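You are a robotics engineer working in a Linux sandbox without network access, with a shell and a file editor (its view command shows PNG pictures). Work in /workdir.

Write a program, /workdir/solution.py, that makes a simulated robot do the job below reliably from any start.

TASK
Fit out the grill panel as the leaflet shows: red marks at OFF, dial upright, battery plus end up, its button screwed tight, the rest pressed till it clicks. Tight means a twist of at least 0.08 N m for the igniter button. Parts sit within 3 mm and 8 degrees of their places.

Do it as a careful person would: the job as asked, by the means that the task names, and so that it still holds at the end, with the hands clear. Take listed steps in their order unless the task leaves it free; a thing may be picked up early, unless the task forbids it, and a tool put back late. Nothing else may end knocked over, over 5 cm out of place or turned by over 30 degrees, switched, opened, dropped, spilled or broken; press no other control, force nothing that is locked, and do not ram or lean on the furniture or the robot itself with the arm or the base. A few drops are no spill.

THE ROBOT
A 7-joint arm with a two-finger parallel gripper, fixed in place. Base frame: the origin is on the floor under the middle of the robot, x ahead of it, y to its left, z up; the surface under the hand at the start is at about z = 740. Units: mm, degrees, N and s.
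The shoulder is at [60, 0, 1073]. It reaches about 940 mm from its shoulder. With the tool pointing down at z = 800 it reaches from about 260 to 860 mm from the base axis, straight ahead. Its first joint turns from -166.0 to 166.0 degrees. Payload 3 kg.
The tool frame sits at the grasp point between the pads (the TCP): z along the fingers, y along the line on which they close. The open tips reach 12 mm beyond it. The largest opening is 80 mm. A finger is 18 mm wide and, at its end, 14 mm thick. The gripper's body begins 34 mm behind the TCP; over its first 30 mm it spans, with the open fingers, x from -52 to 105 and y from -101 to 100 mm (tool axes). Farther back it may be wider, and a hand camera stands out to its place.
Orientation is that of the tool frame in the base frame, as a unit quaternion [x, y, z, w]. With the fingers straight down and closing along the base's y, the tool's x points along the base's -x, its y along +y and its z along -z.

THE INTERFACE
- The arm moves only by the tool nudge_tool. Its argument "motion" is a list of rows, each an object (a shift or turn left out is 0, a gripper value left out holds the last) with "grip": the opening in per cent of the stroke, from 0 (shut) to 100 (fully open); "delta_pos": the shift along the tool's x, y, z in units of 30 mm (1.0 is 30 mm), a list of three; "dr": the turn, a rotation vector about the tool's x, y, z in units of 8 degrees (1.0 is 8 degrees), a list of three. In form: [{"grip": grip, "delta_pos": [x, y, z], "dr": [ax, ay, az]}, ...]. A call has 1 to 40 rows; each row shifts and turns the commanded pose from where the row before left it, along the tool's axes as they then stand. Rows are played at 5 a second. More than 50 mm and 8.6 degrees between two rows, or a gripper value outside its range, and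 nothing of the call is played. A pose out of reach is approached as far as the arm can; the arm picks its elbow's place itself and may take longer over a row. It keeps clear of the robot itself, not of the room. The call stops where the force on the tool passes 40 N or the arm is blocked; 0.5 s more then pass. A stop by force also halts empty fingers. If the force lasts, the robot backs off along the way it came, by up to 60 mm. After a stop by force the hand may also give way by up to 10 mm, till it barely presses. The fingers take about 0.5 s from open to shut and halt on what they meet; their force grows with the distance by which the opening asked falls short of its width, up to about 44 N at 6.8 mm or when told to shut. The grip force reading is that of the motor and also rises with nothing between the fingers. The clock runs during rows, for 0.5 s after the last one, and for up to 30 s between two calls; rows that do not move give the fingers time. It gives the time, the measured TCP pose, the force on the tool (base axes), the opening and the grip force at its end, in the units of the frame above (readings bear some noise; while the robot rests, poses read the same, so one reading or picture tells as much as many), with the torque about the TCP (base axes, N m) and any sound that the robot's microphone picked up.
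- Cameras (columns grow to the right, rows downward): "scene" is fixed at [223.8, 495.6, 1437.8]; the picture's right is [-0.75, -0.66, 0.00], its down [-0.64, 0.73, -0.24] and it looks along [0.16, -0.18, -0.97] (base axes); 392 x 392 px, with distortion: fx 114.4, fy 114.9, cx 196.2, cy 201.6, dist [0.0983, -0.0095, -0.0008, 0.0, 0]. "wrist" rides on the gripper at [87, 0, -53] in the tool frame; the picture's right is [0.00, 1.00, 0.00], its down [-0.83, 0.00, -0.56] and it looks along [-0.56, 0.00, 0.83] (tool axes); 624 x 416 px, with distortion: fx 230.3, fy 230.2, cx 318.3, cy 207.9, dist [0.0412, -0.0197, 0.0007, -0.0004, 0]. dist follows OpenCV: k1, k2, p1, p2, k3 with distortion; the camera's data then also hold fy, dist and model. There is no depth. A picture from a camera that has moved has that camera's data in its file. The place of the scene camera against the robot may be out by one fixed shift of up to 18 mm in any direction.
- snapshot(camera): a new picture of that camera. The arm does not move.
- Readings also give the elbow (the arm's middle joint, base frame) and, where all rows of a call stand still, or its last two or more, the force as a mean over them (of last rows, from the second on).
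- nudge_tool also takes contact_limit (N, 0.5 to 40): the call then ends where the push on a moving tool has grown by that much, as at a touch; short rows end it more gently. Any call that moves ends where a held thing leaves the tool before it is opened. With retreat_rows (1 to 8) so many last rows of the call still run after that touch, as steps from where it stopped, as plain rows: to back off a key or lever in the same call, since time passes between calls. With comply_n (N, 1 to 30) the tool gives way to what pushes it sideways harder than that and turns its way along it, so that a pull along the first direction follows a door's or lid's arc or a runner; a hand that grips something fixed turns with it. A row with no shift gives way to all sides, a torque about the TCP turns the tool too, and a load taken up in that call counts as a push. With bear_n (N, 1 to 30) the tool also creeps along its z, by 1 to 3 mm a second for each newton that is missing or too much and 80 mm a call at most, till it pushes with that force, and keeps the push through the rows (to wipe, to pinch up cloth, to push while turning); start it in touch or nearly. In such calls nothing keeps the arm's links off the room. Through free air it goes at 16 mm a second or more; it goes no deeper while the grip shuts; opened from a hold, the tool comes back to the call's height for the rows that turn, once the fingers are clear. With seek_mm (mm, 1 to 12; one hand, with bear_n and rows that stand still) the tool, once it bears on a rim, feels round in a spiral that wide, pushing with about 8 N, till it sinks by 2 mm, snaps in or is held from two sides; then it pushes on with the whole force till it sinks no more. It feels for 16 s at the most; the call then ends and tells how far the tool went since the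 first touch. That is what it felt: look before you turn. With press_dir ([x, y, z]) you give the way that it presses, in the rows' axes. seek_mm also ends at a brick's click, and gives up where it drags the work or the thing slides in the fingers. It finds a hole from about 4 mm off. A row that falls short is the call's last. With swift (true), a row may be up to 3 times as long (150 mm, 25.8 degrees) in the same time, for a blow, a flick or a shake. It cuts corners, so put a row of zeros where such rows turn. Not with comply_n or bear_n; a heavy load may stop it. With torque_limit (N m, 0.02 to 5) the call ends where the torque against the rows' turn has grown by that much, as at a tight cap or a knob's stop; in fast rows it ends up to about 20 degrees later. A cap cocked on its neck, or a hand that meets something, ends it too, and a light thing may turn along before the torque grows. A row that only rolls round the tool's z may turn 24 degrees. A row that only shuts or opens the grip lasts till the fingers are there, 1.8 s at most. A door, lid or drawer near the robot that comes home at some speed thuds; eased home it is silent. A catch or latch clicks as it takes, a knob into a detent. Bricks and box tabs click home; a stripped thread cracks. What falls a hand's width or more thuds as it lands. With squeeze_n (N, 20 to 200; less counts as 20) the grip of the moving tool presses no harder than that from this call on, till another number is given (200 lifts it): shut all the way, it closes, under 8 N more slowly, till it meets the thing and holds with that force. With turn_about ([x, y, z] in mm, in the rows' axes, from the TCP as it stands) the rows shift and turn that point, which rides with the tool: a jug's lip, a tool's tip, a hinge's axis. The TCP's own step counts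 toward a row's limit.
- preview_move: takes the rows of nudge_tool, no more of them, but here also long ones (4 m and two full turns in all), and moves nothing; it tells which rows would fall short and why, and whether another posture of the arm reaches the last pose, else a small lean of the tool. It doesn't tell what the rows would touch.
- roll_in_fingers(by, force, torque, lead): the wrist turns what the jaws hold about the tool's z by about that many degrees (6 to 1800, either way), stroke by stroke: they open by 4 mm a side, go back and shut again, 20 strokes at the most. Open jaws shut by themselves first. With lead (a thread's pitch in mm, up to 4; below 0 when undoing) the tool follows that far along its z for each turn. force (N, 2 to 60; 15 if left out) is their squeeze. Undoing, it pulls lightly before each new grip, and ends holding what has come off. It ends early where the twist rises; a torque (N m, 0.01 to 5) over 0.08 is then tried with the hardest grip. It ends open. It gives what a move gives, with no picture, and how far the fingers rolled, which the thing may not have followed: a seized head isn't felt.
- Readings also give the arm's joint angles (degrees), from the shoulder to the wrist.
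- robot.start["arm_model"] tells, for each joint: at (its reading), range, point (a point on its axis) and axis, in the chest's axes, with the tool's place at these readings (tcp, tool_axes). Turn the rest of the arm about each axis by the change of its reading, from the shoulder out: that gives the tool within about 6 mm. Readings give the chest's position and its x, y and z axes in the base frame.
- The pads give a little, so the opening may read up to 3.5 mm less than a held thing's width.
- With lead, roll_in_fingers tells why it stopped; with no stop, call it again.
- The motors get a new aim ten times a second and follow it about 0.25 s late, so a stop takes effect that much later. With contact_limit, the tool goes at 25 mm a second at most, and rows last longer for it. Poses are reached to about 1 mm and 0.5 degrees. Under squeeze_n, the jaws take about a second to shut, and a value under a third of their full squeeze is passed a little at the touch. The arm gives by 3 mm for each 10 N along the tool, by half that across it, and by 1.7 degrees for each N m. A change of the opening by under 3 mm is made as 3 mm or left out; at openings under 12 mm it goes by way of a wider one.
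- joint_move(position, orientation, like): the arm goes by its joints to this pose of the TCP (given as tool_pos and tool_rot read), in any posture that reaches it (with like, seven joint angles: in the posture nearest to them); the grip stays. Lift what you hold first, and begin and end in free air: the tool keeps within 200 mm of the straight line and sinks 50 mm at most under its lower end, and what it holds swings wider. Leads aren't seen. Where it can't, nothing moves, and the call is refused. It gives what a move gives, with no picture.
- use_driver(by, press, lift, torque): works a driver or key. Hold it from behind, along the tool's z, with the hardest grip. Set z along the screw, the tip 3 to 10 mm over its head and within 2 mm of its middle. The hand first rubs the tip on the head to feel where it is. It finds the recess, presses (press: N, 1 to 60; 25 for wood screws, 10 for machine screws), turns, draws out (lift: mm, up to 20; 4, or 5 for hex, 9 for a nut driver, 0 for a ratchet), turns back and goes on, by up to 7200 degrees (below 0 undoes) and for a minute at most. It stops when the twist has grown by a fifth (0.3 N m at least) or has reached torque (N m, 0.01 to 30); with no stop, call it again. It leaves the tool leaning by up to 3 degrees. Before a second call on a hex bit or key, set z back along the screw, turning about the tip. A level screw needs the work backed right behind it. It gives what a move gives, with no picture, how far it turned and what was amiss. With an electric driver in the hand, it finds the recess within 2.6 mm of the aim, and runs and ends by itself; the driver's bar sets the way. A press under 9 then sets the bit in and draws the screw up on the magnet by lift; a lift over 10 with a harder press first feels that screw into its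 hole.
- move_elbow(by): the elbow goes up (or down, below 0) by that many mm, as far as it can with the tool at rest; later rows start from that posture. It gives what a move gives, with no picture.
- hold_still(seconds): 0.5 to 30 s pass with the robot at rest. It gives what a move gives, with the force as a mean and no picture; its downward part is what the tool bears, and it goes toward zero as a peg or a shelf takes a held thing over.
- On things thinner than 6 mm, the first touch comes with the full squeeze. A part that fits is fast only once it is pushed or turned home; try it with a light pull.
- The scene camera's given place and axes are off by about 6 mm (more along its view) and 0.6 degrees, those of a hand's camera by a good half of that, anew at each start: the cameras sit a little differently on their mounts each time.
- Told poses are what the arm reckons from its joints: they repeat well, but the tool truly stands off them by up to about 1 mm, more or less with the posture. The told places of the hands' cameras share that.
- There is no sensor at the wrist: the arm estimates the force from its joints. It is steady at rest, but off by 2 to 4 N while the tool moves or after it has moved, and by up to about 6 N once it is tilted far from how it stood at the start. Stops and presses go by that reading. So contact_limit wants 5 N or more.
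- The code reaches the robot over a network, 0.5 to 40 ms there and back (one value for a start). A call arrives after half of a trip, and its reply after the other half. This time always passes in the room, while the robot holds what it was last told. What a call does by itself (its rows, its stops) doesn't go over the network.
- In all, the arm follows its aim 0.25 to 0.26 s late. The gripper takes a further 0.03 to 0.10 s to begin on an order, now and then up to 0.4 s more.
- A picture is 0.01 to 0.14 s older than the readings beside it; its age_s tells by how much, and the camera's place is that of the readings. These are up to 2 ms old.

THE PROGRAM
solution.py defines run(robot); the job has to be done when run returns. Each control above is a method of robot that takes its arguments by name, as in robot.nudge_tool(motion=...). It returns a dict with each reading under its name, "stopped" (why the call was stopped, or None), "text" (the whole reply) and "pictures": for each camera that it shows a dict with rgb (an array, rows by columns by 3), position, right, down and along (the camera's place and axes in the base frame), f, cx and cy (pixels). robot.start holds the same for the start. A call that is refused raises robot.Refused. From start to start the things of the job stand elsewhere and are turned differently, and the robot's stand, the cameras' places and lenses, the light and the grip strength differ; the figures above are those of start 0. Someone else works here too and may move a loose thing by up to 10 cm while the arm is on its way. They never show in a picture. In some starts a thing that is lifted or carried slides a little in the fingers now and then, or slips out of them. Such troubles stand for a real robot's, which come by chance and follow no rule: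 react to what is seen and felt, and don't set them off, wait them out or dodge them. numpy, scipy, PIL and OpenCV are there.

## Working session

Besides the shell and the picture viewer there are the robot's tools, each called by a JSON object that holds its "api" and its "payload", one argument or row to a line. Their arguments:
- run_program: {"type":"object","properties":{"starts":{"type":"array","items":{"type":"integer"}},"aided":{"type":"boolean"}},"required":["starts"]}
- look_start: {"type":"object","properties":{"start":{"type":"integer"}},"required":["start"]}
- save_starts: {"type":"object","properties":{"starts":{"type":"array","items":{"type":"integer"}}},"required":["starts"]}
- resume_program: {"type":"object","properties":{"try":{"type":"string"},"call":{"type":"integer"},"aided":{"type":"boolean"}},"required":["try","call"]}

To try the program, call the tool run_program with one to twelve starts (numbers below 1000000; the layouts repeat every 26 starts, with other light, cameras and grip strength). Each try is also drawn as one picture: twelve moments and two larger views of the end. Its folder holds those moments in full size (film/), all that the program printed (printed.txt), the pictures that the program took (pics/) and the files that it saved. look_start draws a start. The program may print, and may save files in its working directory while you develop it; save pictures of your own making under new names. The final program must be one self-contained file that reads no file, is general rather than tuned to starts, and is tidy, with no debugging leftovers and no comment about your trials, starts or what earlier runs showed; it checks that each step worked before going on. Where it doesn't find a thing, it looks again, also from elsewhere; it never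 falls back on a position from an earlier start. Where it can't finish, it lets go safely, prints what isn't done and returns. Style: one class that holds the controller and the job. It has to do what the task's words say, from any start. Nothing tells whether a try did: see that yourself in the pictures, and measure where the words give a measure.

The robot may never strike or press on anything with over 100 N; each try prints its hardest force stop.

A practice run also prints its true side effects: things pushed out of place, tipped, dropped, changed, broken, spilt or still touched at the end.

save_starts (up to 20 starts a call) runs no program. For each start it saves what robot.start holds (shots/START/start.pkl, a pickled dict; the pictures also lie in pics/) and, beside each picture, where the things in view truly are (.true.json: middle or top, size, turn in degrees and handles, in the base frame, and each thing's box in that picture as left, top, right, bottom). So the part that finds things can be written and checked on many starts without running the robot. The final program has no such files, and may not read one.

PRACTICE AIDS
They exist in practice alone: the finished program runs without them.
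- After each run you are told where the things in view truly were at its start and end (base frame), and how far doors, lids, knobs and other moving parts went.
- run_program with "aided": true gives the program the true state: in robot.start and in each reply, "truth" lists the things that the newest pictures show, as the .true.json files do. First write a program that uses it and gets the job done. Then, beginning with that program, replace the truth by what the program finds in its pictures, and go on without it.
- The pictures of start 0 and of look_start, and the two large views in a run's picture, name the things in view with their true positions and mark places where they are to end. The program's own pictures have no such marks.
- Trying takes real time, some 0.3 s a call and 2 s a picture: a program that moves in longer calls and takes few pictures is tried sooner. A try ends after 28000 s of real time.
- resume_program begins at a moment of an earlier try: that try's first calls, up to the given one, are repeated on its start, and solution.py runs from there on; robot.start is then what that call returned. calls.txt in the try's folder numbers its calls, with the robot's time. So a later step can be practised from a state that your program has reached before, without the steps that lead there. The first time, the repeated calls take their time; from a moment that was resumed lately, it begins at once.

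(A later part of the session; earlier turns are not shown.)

{"api": "run_program", "payload": {
  "starts": [82,60,68,76,57,67],
  "aided": true
}}

```text
start 82: the program ran to its end; ended at 1345 s after 662 calls; force stops 0; side effects: none; picture: runs/031_start82/film.png
truly, at the start (base frame, mm): knob bezel middle [231.0, 491.0, 747.0], turned -113.0 degrees; knob bezel middle [128.0, 695.0, 747.0], turned -119.0 degrees; knob bezel middle [379.0, 773.0, 747.0], turned 164.0 degrees; igniter battery middle [830.0, 208.0, 785.0], turned -61.0 degrees; burner knob middle [267.0, 565.0, 754.0], turned 80.0 degrees; burner knob middle [398.0, 431.0, 754.0], turned 166.0 degrees; burner knob middle [308.0, 667.0, 754.0], turned -65.0 degrees; grill thermometer middle [725.0, 376.0, 763.0], turned 3.0 degrees; igniter housing middle [506.0, 299.0, 754.0], turned 8.0 degrees; igniter button middle [704.0, 225.0, 754.0], turned -71.0 degrees; blue rocker middle [463.0, 205.0, 751.0], turned -123.0 degrees; red rocker middle [422.0, 301.0, 751.0], turned 73.0 degrees
truly, at the end (base frame, mm): knob bezel middle [427.0, 525.0, 798.0], turned -45.0 degrees; knob bezel middle [483.0, 469.0, 798.0], turned -45.0 degrees; knob bezel middle [540.0, 412.0, 798.0], turned -45.0 degrees; burner knob middle [483.0, 469.0, 819.0], turned -43.0 degrees; burner knob middle [427.0, 525.0, 819.0], turned -45.0 degrees; burner knob middle [540.0, 412.0, 819.0], turned -44.0 degrees; grill thermometer middle [374.0, 578.0, 787.0], turned -45.0 degrees; igniter housing middle [589.0, 363.0, 786.0], turned -45.0 degrees; igniter button middle [589.0, 363.0, 814.0], turned -108.0 degrees; blue rocker middle [652.0, 340.0, 793.0], turned -45.0 degrees;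 red rocker middle [612.0, 300.0, 793.0], turned -45.0 degrees; parts block middle [811.0, 243.0, 759.0], turned -61.0 degrees; leaflet middle [688.0, 637.0, 873.0], turned -45.0 degrees
  !! the knob is no longer where it was (pic32 call 144)
  !! the thermometer is no longer where it was (pic63 call 331)
END t=1345 real=2011s

start 60: the program ran to its end; ended at 2824 s after 883 calls; force stops 0; side effects: panel bezel0 on the floor; picture: runs/031_start60/film.png
truly, at the start (base frame, mm): knob bezel middle [469.0, 288.0, 747.0], turned -35.0 degrees; knob bezel middle [335.0, 599.0, 747.0], turned -148.0 degrees; knob bezel middle [430.0, 669.0, 747.0], turned 119.0 degrees; igniter battery middle [886.0, 238.0, 785.0], turned -56.0 degrees; burner knob middle [169.0, 515.0, 754.0], turned 123.0 degrees; burner knob middle [345.0, 336.0, 754.0], turned -83.0 degrees; burner knob middle [326.0, 732.0, 754.0], turned 11.0 degrees; grill thermometer middle [541.0, 97.0, 763.0], turned -91.0 degrees; igniter housing middle [738.0, -41.0, 754.0], turned -161.0 degrees; igniter button middle [724.0, 94.0, 754.0], turned -70.0 degrees; blue rocker middle [864.0, 82.0, 751.0], turned -9.0 degrees; red rocker middle [462.0, 204.0, 751.0], turned 150.0 degrees
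truly, at the end (base frame, mm): knob bezel middle [283.0, 455.0, 747.0], turned -148.0 degrees; knob bezel middle [430.0, 669.0, 747.0], turned 119.0 degrees; burner knob middle [169.0, 515.0, 754.0], turned 123.0 degrees; burner knob middle [345.0, 336.0, 754.0], turned -83.0 degrees; burner knob middle [326.0, 732.0, 754.0], turned 11.0 degrees; grill thermometer middle [424.0, 528.0, 787.0], turned -45.0 degrees; igniter housing middle [639.0, 313.0, 786.0], turned 45.0 degrees; igniter button middle [639.0, 313.0, 814.0], turned -103.0 degrees; blue rocker middle [702.0, 290.0, 793.0], turned -45.0 degrees; red rocker middle [662.0, 250.0, 793.0], turned -45.0 degrees; parts block middle [864.0, 271.0, 759.0], turned -56.0 degrees; leaflet middle [737.0, 587.0, 873.0], turned -45.0 degrees
Not done: the bezel: it could not be brought home
Not done: the bezel: it could not be brought home
Not done: the bezel: it could not be brought home
Not done: the knob: the part under it is not fitted
Not done: the knob: the part under it is not fitted
Not done: the knob: the part under it is not fitted
  !! the blue rocker is no longer where it was (pic148 call 828)
END t=2824 real=4422s

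start 68: the program ran to its end; ended at 962 s after 505 calls; force stops 3, the hardest at 40 N; side effects: none; picture: runs/031_start68/film.png
truly, at the start (base frame, mm): knob bezel middle [456.0, 384.0, 747.0], turned -133.0 degrees; knob bezel middle [344.0, 93.0, 747.0], turned 70.0 degrees; knob bezel middle [397.0, 273.0, 747.0], turned 179.0 degrees; igniter battery middle [622.0, -365.0, 785.0], turned -112.0 degrees; burner knob middle [694.0, 327.0, 754.0], turned 33.0 degrees; burner knob middle [607.0, 366.0, 754.0], turned -144.0 degrees; burner knob middle [538.0, 336.0, 754.0], turned 52.0 degrees; grill thermometer middle [680.0, -232.0, 763.0], turned 37.0 degrees; igniter housing middle [510.0, -303.0, 754.0], turned 150.0 degrees; igniter button middle [538.0, -417.0, 754.0], turned -100.0 degrees; blue rocker middle [315.0, -85.0, 751.0], turned -174.0 degrees; red rocker middle [432.0, -265.0, 751.0], turned -158.0 degrees; leaflet middle [795.0, 35.0, 873.0], turned -90.0 degrees
truly, at the end (base frame, mm): knob bezel middle [532.0, 141.0, 798.0], turned -91.0 degrees; knob bezel middle [532.0, -19.0, 798.0], turned -90.0 degrees; knob bezel middle [532.0, 61.0, 798.0], turned -90.0 degrees; burner knob middle [532.0, -20.0, 819.0], turned -90.0 degrees; burner knob middle [532.0, 60.0, 819.0], turned -91.0 degrees; burner knob middle [532.0, 140.0, 819.0], turned -89.0 degrees; grill thermometer middle [532.0, 215.0, 787.0], turned -90.0 degrees; igniter housing middle [532.0, -90.0, 786.0], turned -90.0 degrees; igniter button middle [532.0, -90.0, 814.0], turned 165.0 degrees; blue rocker middle [560.0, -150.0, 793.0], turned -90.0 degrees; red rocker middle [504.0, -150.0, 793.0], turned -90.0 degrees; parts block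 middle [636.0, -328.0, 759.0], turned -112.0 degrees; leaflet middle [795.0, 35.0, 873.0], turned -90.0 degrees
  !! the bezel is no longer where it was (pic14 call 36)
END t=962 real=1307s

start 76: the program ran to its end; ended at 1043 s after 546 calls; force stops 0; side effects: none; picture: runs/031_start76/film.png
truly, at the start (base frame, mm): knob bezel middle [139.0, 725.0, 747.0], turned -24.0 degrees; knob bezel middle [239.0, 470.0, 747.0], turned 38.0 degrees; knob bezel middle [232.0, 661.0, 747.0], turned -178.0 degrees; igniter battery middle [840.0, 295.0, 785.0], turned -55.0 degrees; burner knob middle [61.0, 764.0, 754.0], turned 104.0 degrees; burner knob middle [476.0, 395.0, 754.0], turned 159.0 degrees; burner knob middle [260.0, 750.0, 754.0], turned -94.0 degrees; grill thermometer middle [683.0, 272.0, 763.0], turned 109.0 degrees; igniter housing middle [509.0, 159.0, 754.0], turned 107.0 degrees; igniter button middle [716.0, 184.0, 754.0], turned -102.0 degrees; blue rocker middle [633.0, 198.0, 751.0], turned -168.0 degrees; red rocker middle [415.0, 284.0, 751.0], turned -109.0 degrees
truly, at the end (base frame, mm): knob bezel middle [540.0, 462.0, 798.0], turned -45.0 degrees; knob bezel middle [427.0, 576.0, 798.0], turned -45.0 degrees; knob bezel middle [484.0, 519.0, 798.0], turned -45.0 degrees; burner knob middle [483.0, 519.0, 819.0], turned -45.0 degrees; burner knob middle [427.0, 575.0, 819.0], turned -45.0 degrees; burner knob middle [540.0, 462.0, 819.0], turned -45.0 degrees; grill thermometer middle [374.0, 628.0, 787.0], turned -45.0 degrees; igniter housing middle [589.0, 413.0, 786.0], turned 45.0 degrees; igniter button middle [589.0, 413.0, 814.0], turned -156.0 degrees; blue rocker middle [652.0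, 390.0, 793.0], turned 135.0 degrees; red rocker middle [612.0, 350.0, 793.0], turned 135.0 degrees; parts block middle [817.0, 328.0, 759.0], turned -55.0 degrees; leaflet middle [688.0, 687.0, 873.0], turned -45.0 degrees
  !! the housing slipped in the fingers (pic52 call 266)
  !! the red rocker slipped in the fingers (pic78 call 415)
  !! the red rocker slipped in the fingers (pic83 call 434)
END t=1043 real=1438s

start 57: the program ran to its end; ended at 1052 s after 564 calls; force stops 1, the hardest at 40 N; side effects: none; picture: runs/031_start57/film.png
truly, at the start (base frame, mm): knob bezel middle [149.0, 613.0, 747.0], turned -152.0 degrees; knob bezel middle [26.0, 790.0, 747.0], turned -104.0 degrees; knob bezel middle [309.0, 833.0, 747.0], turned 91.0 degrees; igniter battery middle [725.0, 315.0, 785.0], turned -57.0 degrees; burner knob middle [130.0, 728.0, 754.0], turned -104.0 degrees; burner knob middle [169.0, 832.0, 754.0], turned -66.0 degrees; burner knob middle [298.0, 752.0, 754.0], turned -37.0 degrees; grill thermometer middle [649.0, 420.0, 754.0], turned 19.0 degrees; igniter housing middle [555.0, 236.0, 754.0], turned -160.0 degrees; igniter button middle [550.0, 297.0, 754.0], turned -50.0 degrees; blue rocker middle [573.0, 133.0, 751.0], turned 2.0 degrees; red rocker middle [599.0, 81.0, 751.0], turned 87.0 degrees
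truly, at the end (base frame, mm): knob bezel middle [327.0, 575.0, 798.0], turned -45.0 degrees; knob bezel middle [383.0, 519.0, 798.0], turned -45.0 degrees; knob bezel middle [440.0, 462.0, 798.0], turned -45.0 degrees; burner knob middle [327.0, 575.0, 819.0], turned -45.0 degrees; burner knob middle [440.0, 462.0, 819.0], turned -41.0 degrees; burner knob middle [383.0, 519.0, 819.0], turned -44.0 degrees; grill thermometer middle [274.0, 628.0, 787.0], turned -45.0 degrees; igniter housing middle [489.0, 413.0, 786.0], turned 45.0 degrees; igniter button middle [489.0, 413.0, 814.0], turned -44.0 degrees; blue rocker middle [552.0, 390.0, 793.0], turned -45.0 degrees; red rocker middle [512.0, 350.0, 793.0], turned -45.0 degrees; parts block middle [704.0, 349.0, 759.0], turned -57.0 degrees; leaflet middle [587.0, 687.0, 873.0], turned -45.0 degrees
  !! the thermometer is no longer where it was (pic53 call 271)
END t=1052 real=1408s

start 67: the program ran to its end; ended at 1271 s after 645 calls; force stops 1, the hardest at 40 N; side effects: none; picture: runs/031_start67/film.png
truly, at the start (base frame, mm): knob bezel middle [477.0, -152.0, 747.0], turned 90.0 degrees; knob bezel middle [547.0, 205.0, 747.0], turned -89.0 degrees; knob bezel middle [689.0, 255.0, 747.0], turned -129.0 degrees; burner knob middle [465.0, 174.0, 754.0], turned -116.0 degrees; burner knob middle [376.0, -91.0, 754.0], turned 168.0 degrees; burner knob middle [705.0, 114.0, 754.0], turned 105.0 degrees; grill thermometer middle [782.0, -413.0, 765.0], turned 88.0 degrees; igniter housing middle [356.0, -219.0, 754.0], turned 131.0 degrees; igniter button middle [447.0, -526.0, 754.0], turned -103.0 degrees; blue rocker middle [609.0, -380.0, 751.0], turned -13.0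 degrees; red rocker middle [522.0, -387.0, 751.0], turned -83.0 degrees
truly, at the end (base frame, mm): knob bezel middle [602.0, -81.0, 798.0], turned -90.0 degrees; knob bezel middle [602.0, -1.0, 798.0], turned -89.0 degrees; knob bezel middle [603.0, -161.0, 798.0], turned -91.0 degrees; burner knob middle [602.0, -1.0, 819.0], turned -90.0 degrees; burner knob middle [603.0, -161.0, 819.0], turned -89.0 degrees; burner knob middle [603.0, -81.0, 819.0], turned -90.0 degrees; grill thermometer middle [825.0, -385.0, 763.0], turned 100.0 degrees; igniter housing middle [603.0, -231.0, 786.0], turned 0.0 degrees; igniter button middle [603.0, -231.0, 814.0], turned -59.0 degrees; blue rocker middle [631.0, -291.0, 793.0], turned -90.0 degrees; red rocker middle [575.0, -291.0, 793.0], turned 90.0 degrees; parts block middle [723.0, -437.0, 759.0], turned -95.0 degrees; leaflet middle [868.0, -105.0, 873.0], turned -90.0 degrees
  !! the thermometer cannot be reached (pic45 call 206)
  !! the thermometer cannot be reached (pic67 call 337)
  !! the thermometer cannot be reached (pic69 call 345)
  !! the thermometer cannot be reached (pic71 call 353)
  !! the thermometer cannot be reached (pic73 call 361)
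  !! the thermometer cannot be reached (pic75 call 369)
  !! the thermometer cannot be reached (pic77 call 377)
Not done: the thermometer: the thermometer cannot be reached
END t=1271 real=1674s
```

```bash
cd /workdir; cut -c1-150 runs/031_start60/log.txt | grep -v "^  panel\|lowered True\|confirm" | head -42; echo; cut -c1-150 runs/031_start67/log.txt | grep -v "^  panel\|lowered True\|confirm" | awk '/found thermometer/{p=1} p' | head -48
```

```text
survey block bezel bezel bezel thermometer knob knob knob housing83 red rocker81 button blue rocker81 battery
  found bezel tilt 0 r=500 pic13 [err [-0.  -0.5  0.5] yaw 0.2 tilt 0]
  lowered False off [ 0.1 -0.4 -0.9] F=[0.5, 0.1, 0.0]
    bear6 moved [0.4 0.3 0. ] Fz=7.7 
  dragged bezel moved [ 35. -18.  52.]
  found bezel tilt 0 r=531 pic15 [err [-1.3 -0.1  0.3] yaw -0.6 tilt 0]
  lowered False off [ 0.4  0.2 -0.7] F=[-1.7, -0.7, 2.8]
    bear6 moved [-0.3 -0.1  0. ] Fz=6.1 
  dragged bezel moved [ -4. -51.  52.]
  found bezel tilt 0 r=517 pic17 [err [-0.2 -0.1  0.5] yaw -0.6 tilt 0]
  lowered False off [ 0.8  0.2 -0.9] F=[-0.5, -1.1, 0.0]
    bear6 moved [-0.3 -0.1  0. ] Fz=6.4 
  dragged bezel moved [ 12. -44.  51.]
  found bezel tilt 0 r=524 pic19 [err [-0.8 -0.4  0.8] yaw -0.5 tilt 0]
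  lowered False off [-0.3  0.2 -1.2] F=[0.0, 0.9, 0.9]
    bear6 moved [0.4 0.1 0. ] Fz=4.7 
  dragged bezel moved [-38.  42.  51.]
  found bezel tilt 0 r=519 pic21 [err [-1.3 -0.7  0.6] yaw -0.5 tilt 0]
  lowered False off [ 1.2  0.4 -1.1] F=[-1.8, 0.8, 1.5]
    bear6 moved [-0.4 -0.2  0. ] Fz=5.6 
  dragged bezel moved [ 12. -44.  52.]
  found bezel tilt 0 r=526 pic23 [err [-0.3 -0.7  0.1] yaw -0.4 tilt 0]
  lowered False off [ 0.3 -0.3 -0.4] F=[-2.5, 0.2, 0.3]
    bear6 moved [0.5 0.2 0. ] Fz=7.3 
  dragged bezel moved [-38.  42.  51.]
  found bezel tilt 0 r=521 pic25 [err [-1.  -0.6  0.4] yaw 0.0 tilt 0]
  lowered False off [ 0.1  0.4 -0.8] F=[-1.7, 0.6, 0.6]
    bear6 moved [0.2 0.1 0. ] Fz=7.2 
  dragged bezel moved [-38.  42.  51.]
  found bezel tilt 0 r=520 pic27 [err [-0.5 -0.4  0.8] yaw 0.2 tilt 0]
  lowered False off [ 0.4  0.1 -1. ] F=[0.7, 1.2, -0.9]
    bear6 moved [-0.3 -0.1 -0.2] Fz=4.4 
  dragged bezel moved [ 12. -44.  51.]
  found bezel tilt 0 r=523 pic29 [err [-0.6 -0.4  0.3] yaw 0.2 tilt 0]
  lowered False off [ 0.1  0.3 -0.6] F=[-1.7, -2.0, -2.0]
    bear6 moved [0.4 0.2 0. ] Fz=6.5 
  dragged bezel moved [-38.  42.  52.]
  found bezel tilt 0 r=522 pic31 [err [-0.6  0.2  0.6] yaw -0.8 tilt 0]
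  lowered False off [ 0.7 -0.1 -1. ] F=[-2.5, 0.1, -0.2]
    bear6 moved [0.3 0.2 0. ] Fz=8.2 
  dragged bezel moved [ 12. -44.  52.]
  found bezel tilt 0 r=524 pic33 [err [-0.4 -1.3 -0. ] yaw 0.0 tilt 0]

  found thermometer tilt 90 r=788 pic45 [err [ 57.  532.2  -0.2] yaw -155.6 tilt 90]
  !! the thermometer cannot be reached (pic45 call 206)
  found thermometer tilt 90 r=835 pic49 [err [ 2.4 -1.2 -0.3] yaw 179.4 tilt 90]
  lowered False off [ 1.6 -0.1  2.5] F=[-0.5, 0.1, -0.3]
    bear6 moved [ 0.2  0.  -0.1] Fz=5.5 
  dragged thermometer moved [41. 43. 66.]
  found thermometer tilt 180 r=846 pic51 
  lowered False off [ 0.5 -0.3  1. ] F=[0.5, 0.2, 0.6]
    bear6 moved [ 0.2 -0.2 -0.2] Fz=5.7 
  dragged thermometer moved [-24. -43.  65.]
  found thermometer tilt 180 r=848 pic53 [err [-0.1 -1.8 -0.3] yaw 92.4 tilt 180]
  lowered False off [ 0.9 -0.3  1.3] F=[0.9, -0.6, -0.7]
    bear6 moved [-0.1  0.3 -0.5] Fz=6.6 
  dragged thermometer moved [26. 44. 66.]
  found thermometer tilt 180 r=852 pic55 
  lowered False off [ 0.7 -0.1  1.2] F=[0.6, 0.0, -0.2]
    bear6 moved [ 0.4 -0.2 -0.1] Fz=5.7 
  dragged thermometer moved [-38. -32.  63.]
  found thermometer tilt 180 r=843 pic57 [err [-0.4 -1.4 -0.3] yaw 81.7 tilt 180]
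  lowered False off [-0.5 -0.4  0.8] F=[-0.3, 0.0, -0.3]
    bear6 moved [ 0.8 -0.4 -0.1] Fz=5.7 
  dragged thermometer moved [25. 43. 66.]
  found thermometer tilt 180 r=849 pic59 
  lowered False off [ 0.2 -0.8  0.9] F=[0.1, -0.2, -0.3]
    bear6 moved [ 0.1  0.2 -0.3] Fz=5.8 
  dragged thermometer moved [-39. -33.  62.]
  found thermometer tilt 180 r=842 pic61 [err [-0.4 -1.8 -0.2] yaw 70.8 tilt 180]
  lowered False off [ 0.3 -0.6  0.8] F=[1.2, 0.3, -0.5]
    bear6 moved [ 0.1  0.2 -0.4] Fz=6.8 
  dragged thermometer moved [-9. 50. 65.]
  found thermometer tilt 180 r=821 pic63 [err [ 0.1 -1.3 -0.3] yaw 97.0 tilt 180]
  lowered False off [-0.2 -0.7 -0.1] F=[0.7, -0.5, -0.2]
    bear6 moved [ 0.5 -0.3 -0.2] Fz=6.3 
  dragged thermometer moved [ -9. -50.  65.]
  found thermometer tilt 180 r=837 pic65 [err [-0.4 -1.5 -0.2] yaw 93.8 tilt 180]
  lowered False off [ 0.6 -0.9  0.9] F=[0.2, -0.6, -0.1]
    bear6 moved [ 0.   0.3 -0.3] Fz=6.4 
  dragged thermometer moved [38. 32. 68.]
  found thermometer tilt 180 r=857 pic67 [err [-0.5 -1.6 -0.1] yaw 85.8 tilt 180]
  !! the thermometer cannot be reached (pic67 call 337)
  found thermometer tilt 180 r=857 pic69 [err [-0.5 -1.2 -0.3] yaw 83.2 tilt 180]
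  !! the thermometer cannot be reached (pic69 call 345)
  found thermometer tilt 180 r=857 pic71 [err [-0.4 -1.5 -0.3] yaw 74.0 tilt 180]
  !! the thermometer cannot be reached (pic71 call 353)
  found thermometer tilt 180 r=857 pic73 [err [-0.7 -1.4 -0.3] yaw 82.1 tilt 180]
  !! the thermometer cannot be reached (pic73 call 361)
  found thermometer tilt 180 r=856 pic75 [err [-0.8 -1.4 -0.4] yaw 73.5 tilt 180]
  !! the thermometer cannot be reached (pic75 call 369)
```

View /workdir/runs/031_start67/film.png

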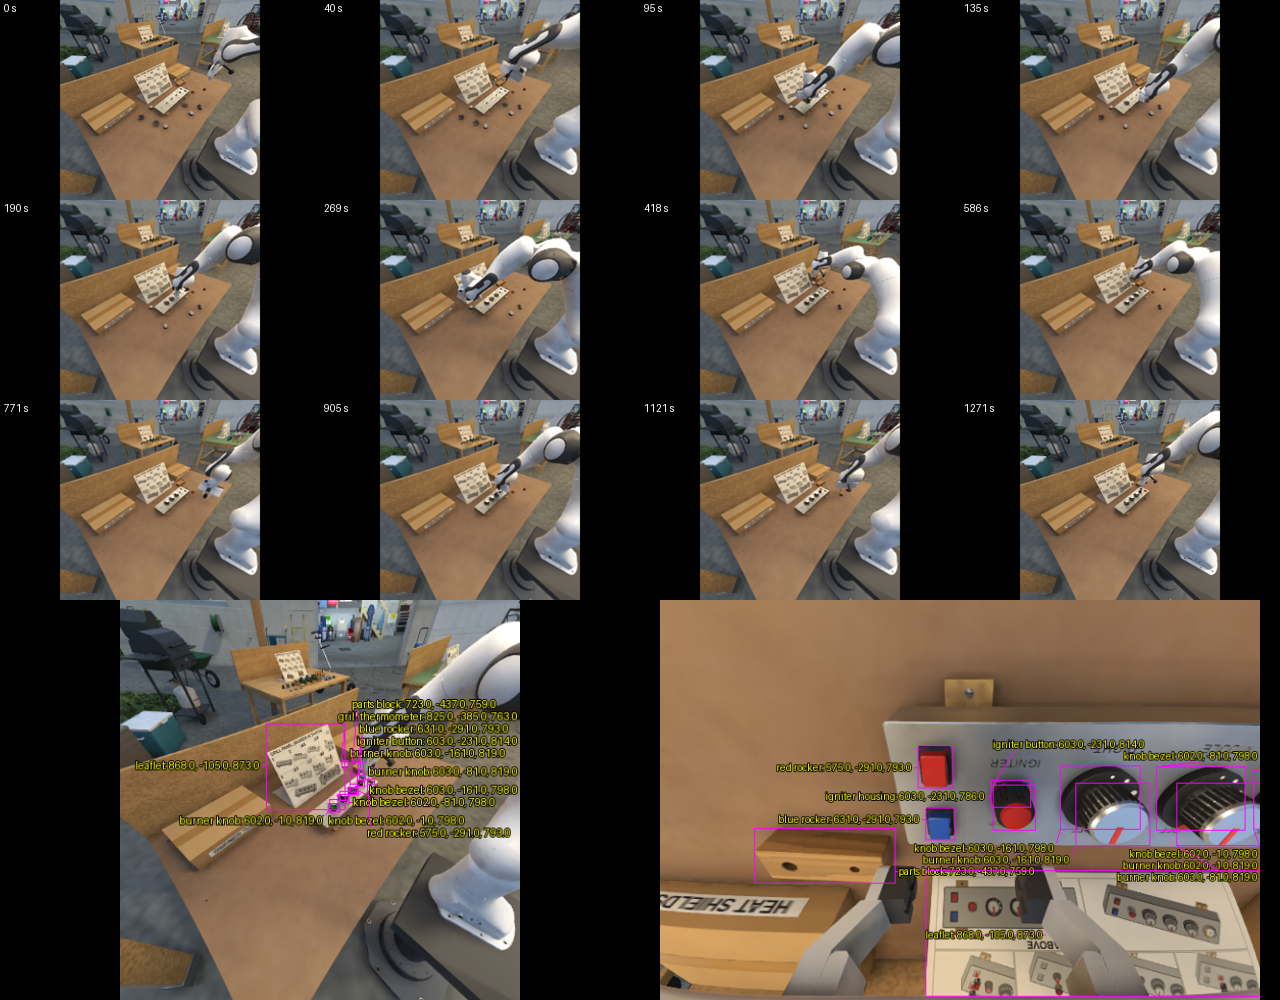

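```bash
cd /workdir && wc -l src/*.py dev/*.py && cat src/a_head.py src/a_parts.py
```

```text
   121 src/a_head.py
   110 src/a_models.py
   161 src/a_parts.py
   156 src/b_motion.py
   134 src/b_travel.py
   183 src/c_vision.py
   121 src/d_panel.py
   321 src/e_parts.py
   309 src/f_grasp.py
   262 src/g_job.py
    66 dev/calib.py
  1878 dev/core.py
    53 dev/dbg.py
    17 dev/e1.py
    23 dev/e2.py
    23 dev/e3.py
    16 dev/e4.py
    17 dev/e5.py
    38 dev/fitpanel.py
    11 dev/lay.py
    66 dev/lib0.py
    65 dev/off.py
    14 dev/s1.py
    16 dev/s2.py
     2 dev/stub.py
    18 dev/tdet.py
    30 dev/theld.py
    30 dev/tplan.py
    61 dev/trace.py
    18 dev/view.py
    22 dev/vis0.py
    37 dev/x1.py
     9 dev/x2.py
    15 dev/x3.py
    26 dev/xh.py
  4449 total
"""Fit out the grill panel: bezels, knobs, thermometer, igniter and rockers.

Lengths are in mm, angles in degrees, forces in N. A pose is a 4 x 4 matrix.
The panel's frame has x to the right, y to the back (toward OFF) and z = 0 on
its face. A part's frame has z along the way it is pulled out, z = 0 at its
lower end and y toward its red mark.
"""
import cv2
import numpy as np
from scipy.optimize import least_squares
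from scipy.spatial.transform import Rotation

UP = np.array([0.0, 0.0, 1.0])


class Record:
    """A bundle of named values."""

    def __init__(self, **values):
        self.__dict__.update(values)


# ---------------------------------------------------------------- geometry

def unit(v):
    v = np.asarray(v, float)
    return v / np.maximum(np.linalg.norm(v, axis=-1, keepdims=True), 1e-12)


def shift(x, y=None, z=None):
    pose = np.eye(4)
    pose[:3, 3] = x if y is None else (x, y, z)
    return pose


def turn(x=0.0, y=0.0, z=0.0):
    """The pose that turns by this rotation vector."""
    pose = np.eye(4)
    pose[:3, :3] = cv2.Rodrigues(np.radians([x, y, z], dtype=float))[0]
    return pose


def twist(six):
    return shift(six[:3]) @ turn(*six[3:])


def turn_of(pose):
    return Rotation.from_matrix(pose[:3, :3]).as_rotvec(degrees=True)


def inv(pose):
    out = np.eye(4)
    out[:3, :3] = pose[:3, :3].T
    out[:3, 3] = -pose[:3, :3].T @ pose[:3, 3]
    return out


def apply(pose, points):
    return np.asarray(points, float) @ pose[:3, :3].T + pose[:3, 3]


def heading(v):
    return float(np.degrees(np.arctan2(v[1], v[0])))


def angle(a, b):
    return float(np.degrees(np.arccos(np.clip(unit(a) @ unit(b), -1, 1))))


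def wrap(degrees, period=360.0):
    return (degrees + period / 2) % period - period / 2


def gap(a, b):
    """Distance and angle between two poses."""
    return float(np.linalg.norm(a[:3, 3] - b[:3, 3])), float(np.linalg.norm(turn_of(inv(a) @ b)))


# ------------------------------------------------------------------ shapes

TABLE, BLACK, RED, BLUE, YELLOW, WHITE, METAL, WOOD, STEEL, CUT, FLANK, FINGER, RIBS = range(13)


def ring(radius, x=0.0, y=0.0, corners=32):
    a = np.linspace(0, 2 * np.pi, corners, endpoint=False)
    radius = radius * 2 / (1 + np.cos(np.pi / corners))
    return np.c_[x + radius * np.cos(a), y + radius * np.sin(a)]


def oblong(width, depth, x=0.0, y=0.0):
    return np.array([[1, 1], [-1, 1], [-1, -1], [1, -1]]) * [width / 2, depth / 2] + [x, y]


def bevelled(width, depth, cut):
    """An oblong with its corners cut off."""
    long, wide = oblong(width, depth - 2 * cut), oblong(width - 2 * cut, depth)
    return np.array([long[0], wide[0], wide[1], long[1], long[2], wide[2], wide[3], long[3]])


def divided(outline, pieces):
    """The same outline with more corners, so that it bends with the lens."""
    return np.vstack([np.linspace(a, b, pieces, endpoint=False) for a, b in zip(outline, np.roll(outline, -1, 0))])


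def prism(outline, low, high, side, top=None, bottom=None):
    """A convex outline (anticlockwise) drawn out along z; flat, it is a print."""
    outline = np.asarray(outline, float)
    step = np.roll(outline, -1, 0) - outline
    corners = np.vstack([np.c_[outline, np.full(len(outline), z)] for z in (low, high)])
    return Record(outline=outline, normals=np.c_[step[:, 1], -step[:, 0]], corners=corners,
                  low=low, high=high, side=side, top=side if top is None else top,
                  bottom=side if bottom is None else bottom)


def band(inner, outer, start, end, z, colour, pieces=5):
    """A printed arc, from angle start to angle end."""
    a = np.radians(np.linspace(start, end, pieces + 1))
    rays = np.c_[np.cos(a), np.sin(a)]
    return [prism([p * inner, p * outer, q * outer, q * inner], z, z, colour)
            for p, q in zip(rays, rays[1:])]


def polar(radius, degrees):
    return radius * np.cos(np.radians(degrees)), radius * np.sin(np.radians(degrees))


def rocker_shape(colour):
    return [prism(oblong(18.5, 25.4), 0.5, 18.1, BLACK), prism(bevelled(23.8, 30.7, 1.4), 18.1, 21, BLACK),
            prism(bevelled(18.0, 24.9, 1.6), 21, 29.7, colour)]


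SHAPES = {
    "bezel": [prism(oblong(30, 22.6), 0, 5, BLACK), prism(ring(27.5), 5, 15, BLACK),
              prism([(0, 18.2), (7, 26.4), (-7, 26.4)], 15.3, 15.3, RED)]
    + [prism(ring(size, *polar(23.5, a), corners=12), 15.3, 15.3, WHITE)
       for size, a in ((3.0, 170), (2.5, 205), (2.0, 240), (1.5, 270))],
    "knob": [prism(ring(18.8), 0.2, 1.8, METAL), prism(ring(19.35), 1.8, 25.5, RIBS), prism(ring(18.9), 25.5, 26, METAL),
             prism(ring(17.0), 26, 28.1, METAL, STEEL), prism(oblong(4.25, 16.5, 0, 8.7), 28.3, 28.3, RED)],
    "thermometer": [prism(ring(2.0, corners=10), 0, 22, STEEL), prism(ring(4.0, corners=12), 22, 32.8, STEEL),
                    prism(ring(24.85), 32.8, 44.4, METAL), prism(ring(22.9), 44.4, 46, METAL, WHITE)]
    + band(16.7, 20.4, 120, 215, 46.3, BLUE) + band(16.7, 20.4, 35, 120, 46.3, YELLOW)
    + band(16.7, 20.4, -35, 35, 46.3, RED),
    "housing": [prism(bevelled(21.45, 21.45, 0.95), 0.5, 36.15, BLACK), prism(ring(15.8), 36.15, 39.8, BLACK),
                prism(ring(9.95), 39.8, 51.8, BLACK)],
    "battery": [prism(ring(7.0, corners=16), 0.7, 34.1, BLUE), prism(ring(7.0, corners=16), 34.1, 48.9, WHITE),
                prism(ring(2.65, corners=12), 48.9, 50.5, METAL)],
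    "button": [prism(ring(14.3), 0.7, 20.6, BLACK), prism(ring(11.4), 20.6, 22.4, RED),
               prism(ring(10.75), 22.4, 24.6, RED), prism(ring(4.0, corners=12), 24.6, 27, RED)],
    "red rocker": rocker_shape(RED),
    "blue rocker": rocker_shape(BLUE),
    "block": [prism(oblong(140, 50), 0, 38, WOOD)]
    + [prism(ring(size, x, corners=16), 38, 38, BLACK) for size, x in ((7.5, 40), (5, -30))]}

HEIGHTS = {kind: max(solid.high for solid in shape) for kind, shape in SHAPES.items()}
COUNTS = {kind: 3 if kind in ("bezel", "knob") else 1 for kind in SHAPES}
BATTERY_FOOT = 20.0

# The ways a thing can lie: its tilt, its possible spins about its own axis, and the turn
# about the vertical after which it looks the same.
ROLLING = tuple(range(0, 360, 60))
RESTS = {"bezel": ((0, (0,), 360), (90, ROLLING, 360), (180, (0,), 180)),
         "knob": ((0, (0,), 360), (90, (0, 120, 240), 360), (180, (0,), 1)),
         "thermometer": ((0, (0,), 360), (54, ROLLING, 360), (90, ROLLING, 360), (180, (0,), 1)),
         "housing": ((0, (0,), 90), (83, (0,), 360), (180, (0,), 90)),
         "battery": ((0, (0,), 1), (90, (0,), 360)),
         "button": ((0, (0,), 1), (90, (0,), 360), (180, (0,), 1)),
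         "red rocker": ((0, (0,), 180), (81, (0,), 360), (82, (90,), 360), (180, (0,), 180)),
         "block": ((0, (0,), 360),)}
RESTS["blue rocker"] = RESTS["red rocker"]


def corners_of(kind):
    return np.vstack([np.zeros(3)] + [solid.corners for solid in SHAPES[kind]])


def resting(kind, tilt, spin=0.0):
    """The pose of a thing that lies on z = 0 with its middle over the origin."""
    pose = turn(y=-tilt) @ turn(z=spin) @ shift(0, 0, -HEIGHTS[kind] / 2)
    return shift(0, 0, -apply(pose, corners_of(kind))[:, 2].min()) @ pose


def middle_of(thing):
    return apply(thing.pose, [0, 0, HEIGHTS[thing.kind] / 2])


def blocks_of(kind, pose):
    return [block(pose, *zip(solid.corners.min(0), solid.corners.max(0)), len(solid.outline) > 8)
            for solid in SHAPES[kind] if solid.high > solid.low]


# What stands round the panel, on the table under its middle: pose and ranges of each box.
FURNITURE = ([(shift(-495, 315, 0) @ turn(z=4), (-182, 182), (-112, 112), (0, 81)),
              (shift(525, 325, 0) @ turn(z=-3), (-172, 172), (-122, 122), (0, 71)),
              (shift(5, 165, 0) @ turn(x=54), (-213, 213), (0, 332), (-60, 4)),
              (np.eye(4), (-215, 225), (175, 400), (0, 15)), (np.eye(4), (-215, 225), (260, 400), (0, 130)),
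              (np.eye(4), (-900, 900), (450, 500), (0, 400))]
             + [(shift(x, 0, 0), (-23, 23), (-92, 92), (0, 9)) for x in (-164, 164)])
WORK_AREA = ((-660, 660), (-330, 440))

# Each colour as a mixture of (share, means, spreads) in warmth, greenness and brightness,
# all as log ratios to the table round about.
PALE = (1.0, (-0.47, -0.02, 0.45), (0.12, 0.05, 0.33))
TONES = {TABLE: ((0.7, (0, 0, 0), (0.055, 0.04, 0.17)), (0.15, (0, -0.01, -0.4), (0.08, 0.05, 0.25)),
                 (0.05, (-0.14, -0.02, -0.55), (0.06, 0.04, 0.15)), (0.1, (0.1, 0.02, 0.4), (0.12, 0.04, 0.25))),
         BLACK: ((0.7, (-0.44, -0.03, -0.55), (0.11, 0.05, 0.33)), (0.3, (-0.2, -0.02, -1.0), (0.12, 0.06, 0.35))),
         RIBS: ((1.0, (-0.12, -0.02, -0.9), (0.16, 0.06, 0.35)),),
         RED: ((0.55, (0.72, -0.98, -0.1), (0.25, 0.25, 0.4)), (0.25, (0.2, -0.55, 0), (0.25, 0.16, 0.5)),
               (0.2, (-0.15, -0.3, 0.2), (0.18, 0.09, 0.4))),
         BLUE: ((0.6, (-1.3, -0.26, -0.3), (0.3, 0.15, 0.45)), (0.4, (-0.85, -0.12, -0.7), (0.2, 0.09, 0.4))),
         YELLOW: ((1.0, (0.3, 0.48, 0), (0.22, 0.15, 0.5)),),
         WHITE: (PALE,), STEEL: (PALE,),
         METAL: ((0.5, (-0.42, -0.02, 0.2), (0.16, 0.05, 0.45)), (0.5, (-0.02, 0, -0.2), (0.11, 0.05, 0.25))),
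         WOOD: ((1.0, (0.26, 0.14, 0), (0.09, 0.05, 0.33)),)}


# How a part is held. From above: the heights of the TCP on it, the best first. From the side:
# the height of the pads' middle. For both, the widths across its x and y; a round part has one.
GRIPS = {"bezel": Record(above=(20.5, 23), above_widths=(55,), side=11, side_widths=(55,)),
         "knob": Record(above=(21, 26, 30), above_widths=(38,), side=16, side_widths=(38,)),
         "thermometer": Record(above=(47,), above_widths=(50,), side=40, side_widths=(50,)),
         "housing": Record(above=(53.5,), above_widths=(20,), side=22, side_widths=(22, 22)),
         "battery": Record(above=(51,), above_widths=(14,), side=45, side_widths=(14,)),
         "button": Record(above=(19, 23, 26), above_widths=(28,), side=13, side_widths=(28,)),
         "red rocker": Record(above=(34.5,), above_widths=(18, 25), side=19.5, side_widths=(24, 31))}
GRIPS["blue rocker"] = GRIPS["red rocker"]
STANDOFF = 50.0
TIP = 12.7
LOW_FLIGHT = 35.0


def seat_of(home, rim, yaws, left=None, caught=4.0, hidden=0.0, push=30, clicks=True, lean=0):
    """How a part sits in the panel.

    The levels of its lower end at home, where it would meet a rim and where the hand leaves it; how
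    near that the seat has caught it; the level below which it is hidden; the turns that are right;
    the hardest push that it is given; how far the hand may lean on it.
    """
    return Record(home=home, rim=rim, yaws=yaws, left=home if left is None else left, caught=caught,
                  hidden=hidden, push=push, clicks=clicks, lean=lean)


SEATS = {"bezel": seat_of(-5.0, 0.0, (0,), caught=2.5, push=23, clicks=False),
         "knob": seat_of(10.0, STEM_HEIGHT, (0,)),
         "thermometer": seat_of(-31.0, 0.0, (0,), caught=15.0, lean=36),
         "housing": seat_of(-35.0, 0.0, (0, 90, 180, 270)),
         "battery": seat_of(-30.0, 17.0, range(0, 360, 30), left=-18.0, hidden=17.0, clicks=False, lean=50),
         "button": seat_of(5.5, 17.0, range(0, 360, 30), left=11.5, caught=2.5, push=23, clicks=False),
         "red rocker": seat_of(-17.2, 0.0, (0, 180))}
SEATS["blue rocker"] = SEATS["red rocker"]
STEPS = ([(kind, (x, 0.0)) for kind in ("bezel", "knob") for x in VALVES] + [("thermometer", (DIAL_HOLE, 0.0))]
         + [(kind, (IGNITER_HOLE, 0.0)) for kind in ("housing", "battery", "button")] + list(ROCKER_HOLES.items()))
THREAD_PITCH = 2.0
TIGHT = 0.2
FLUSH = 1.4
STRAIGHT = 5.0
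TRIES = 16

# Where the table is looked over from: spots in the panel's frame, and ways to look at them.
FROM_BEHIND = [(180, 90), (160, 90), (-160, 90), (135, 90), (-135, 90), (0, 80), (0, 70), (0, 60)]
FROM_FRONT = [(0, 80), (0, 68)] + FROM_BEHIND
FROM_MIDDLE = [[(side * bearing, steepness) for steepness in (70, 58, 48) for bearing in (70, 45, 100, 20)]
               for side in (-1, 1)]
SURVEYS = ([((370, 20), 350, FROM_BEHIND), ((300, -170), 350, FROM_FRONT), ((0, -100), 350, FROM_BEHIND),
            ((-300, -170), 350, FROM_FRONT), ((-370, 20), 350, FROM_BEHIND)],
           [((-420, -150), 300, FROM_MIDDLE[1]), ((-380, 130), 300, FROM_MIDDLE[1]), ((-130, -190), 300, FROM_MIDDLE[0]),
            ((-100, 90), 260, FROM_FRONT), ((100, 90), 260, FROM_FRONT), ((130, -190), 300, FROM_MIDDLE[1]),
            ((380, 130), 300, FROM_MIDDLE[0]), ((420, -150), 300, FROM_MIDDLE[0])])
CLOSE_LOOKS = [(0, 80), (0, 68), (30, 72), (-30, 72), (70, 62), (-70, 62), (110, 62), (-110, 62), (45, 55), (-45, 55),
               (180, 80), (150, 68), (-150, 68), (0, 56), (60, 80), (-60, 80), (25, 46), (-25, 46), (0, 44)]

FINGER_BLOCKS = slice(7, 13)
HAND_MARGINS = np.array([3.0] * 7 + [0.5, 1.0, 2.0] * 2)[:, None]


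def shape_above(kind, level):
    """The shape of a part, less what is hidden below this level of its own."""
    return [prism(solid.outline, max(solid.low, level), solid.high, solid.side, solid.top)
            for solid in SHAPES[kind] if solid.high > level + 0.1]


FITTED_SHAPES = {kind: shape_above(kind, seat.hidden - seat.home) for kind, seat in SEATS.items()}
BATTERY_IN_BLOCK = shape_above("battery", HEIGHTS["block"] - BATTERY_FOOT)
```

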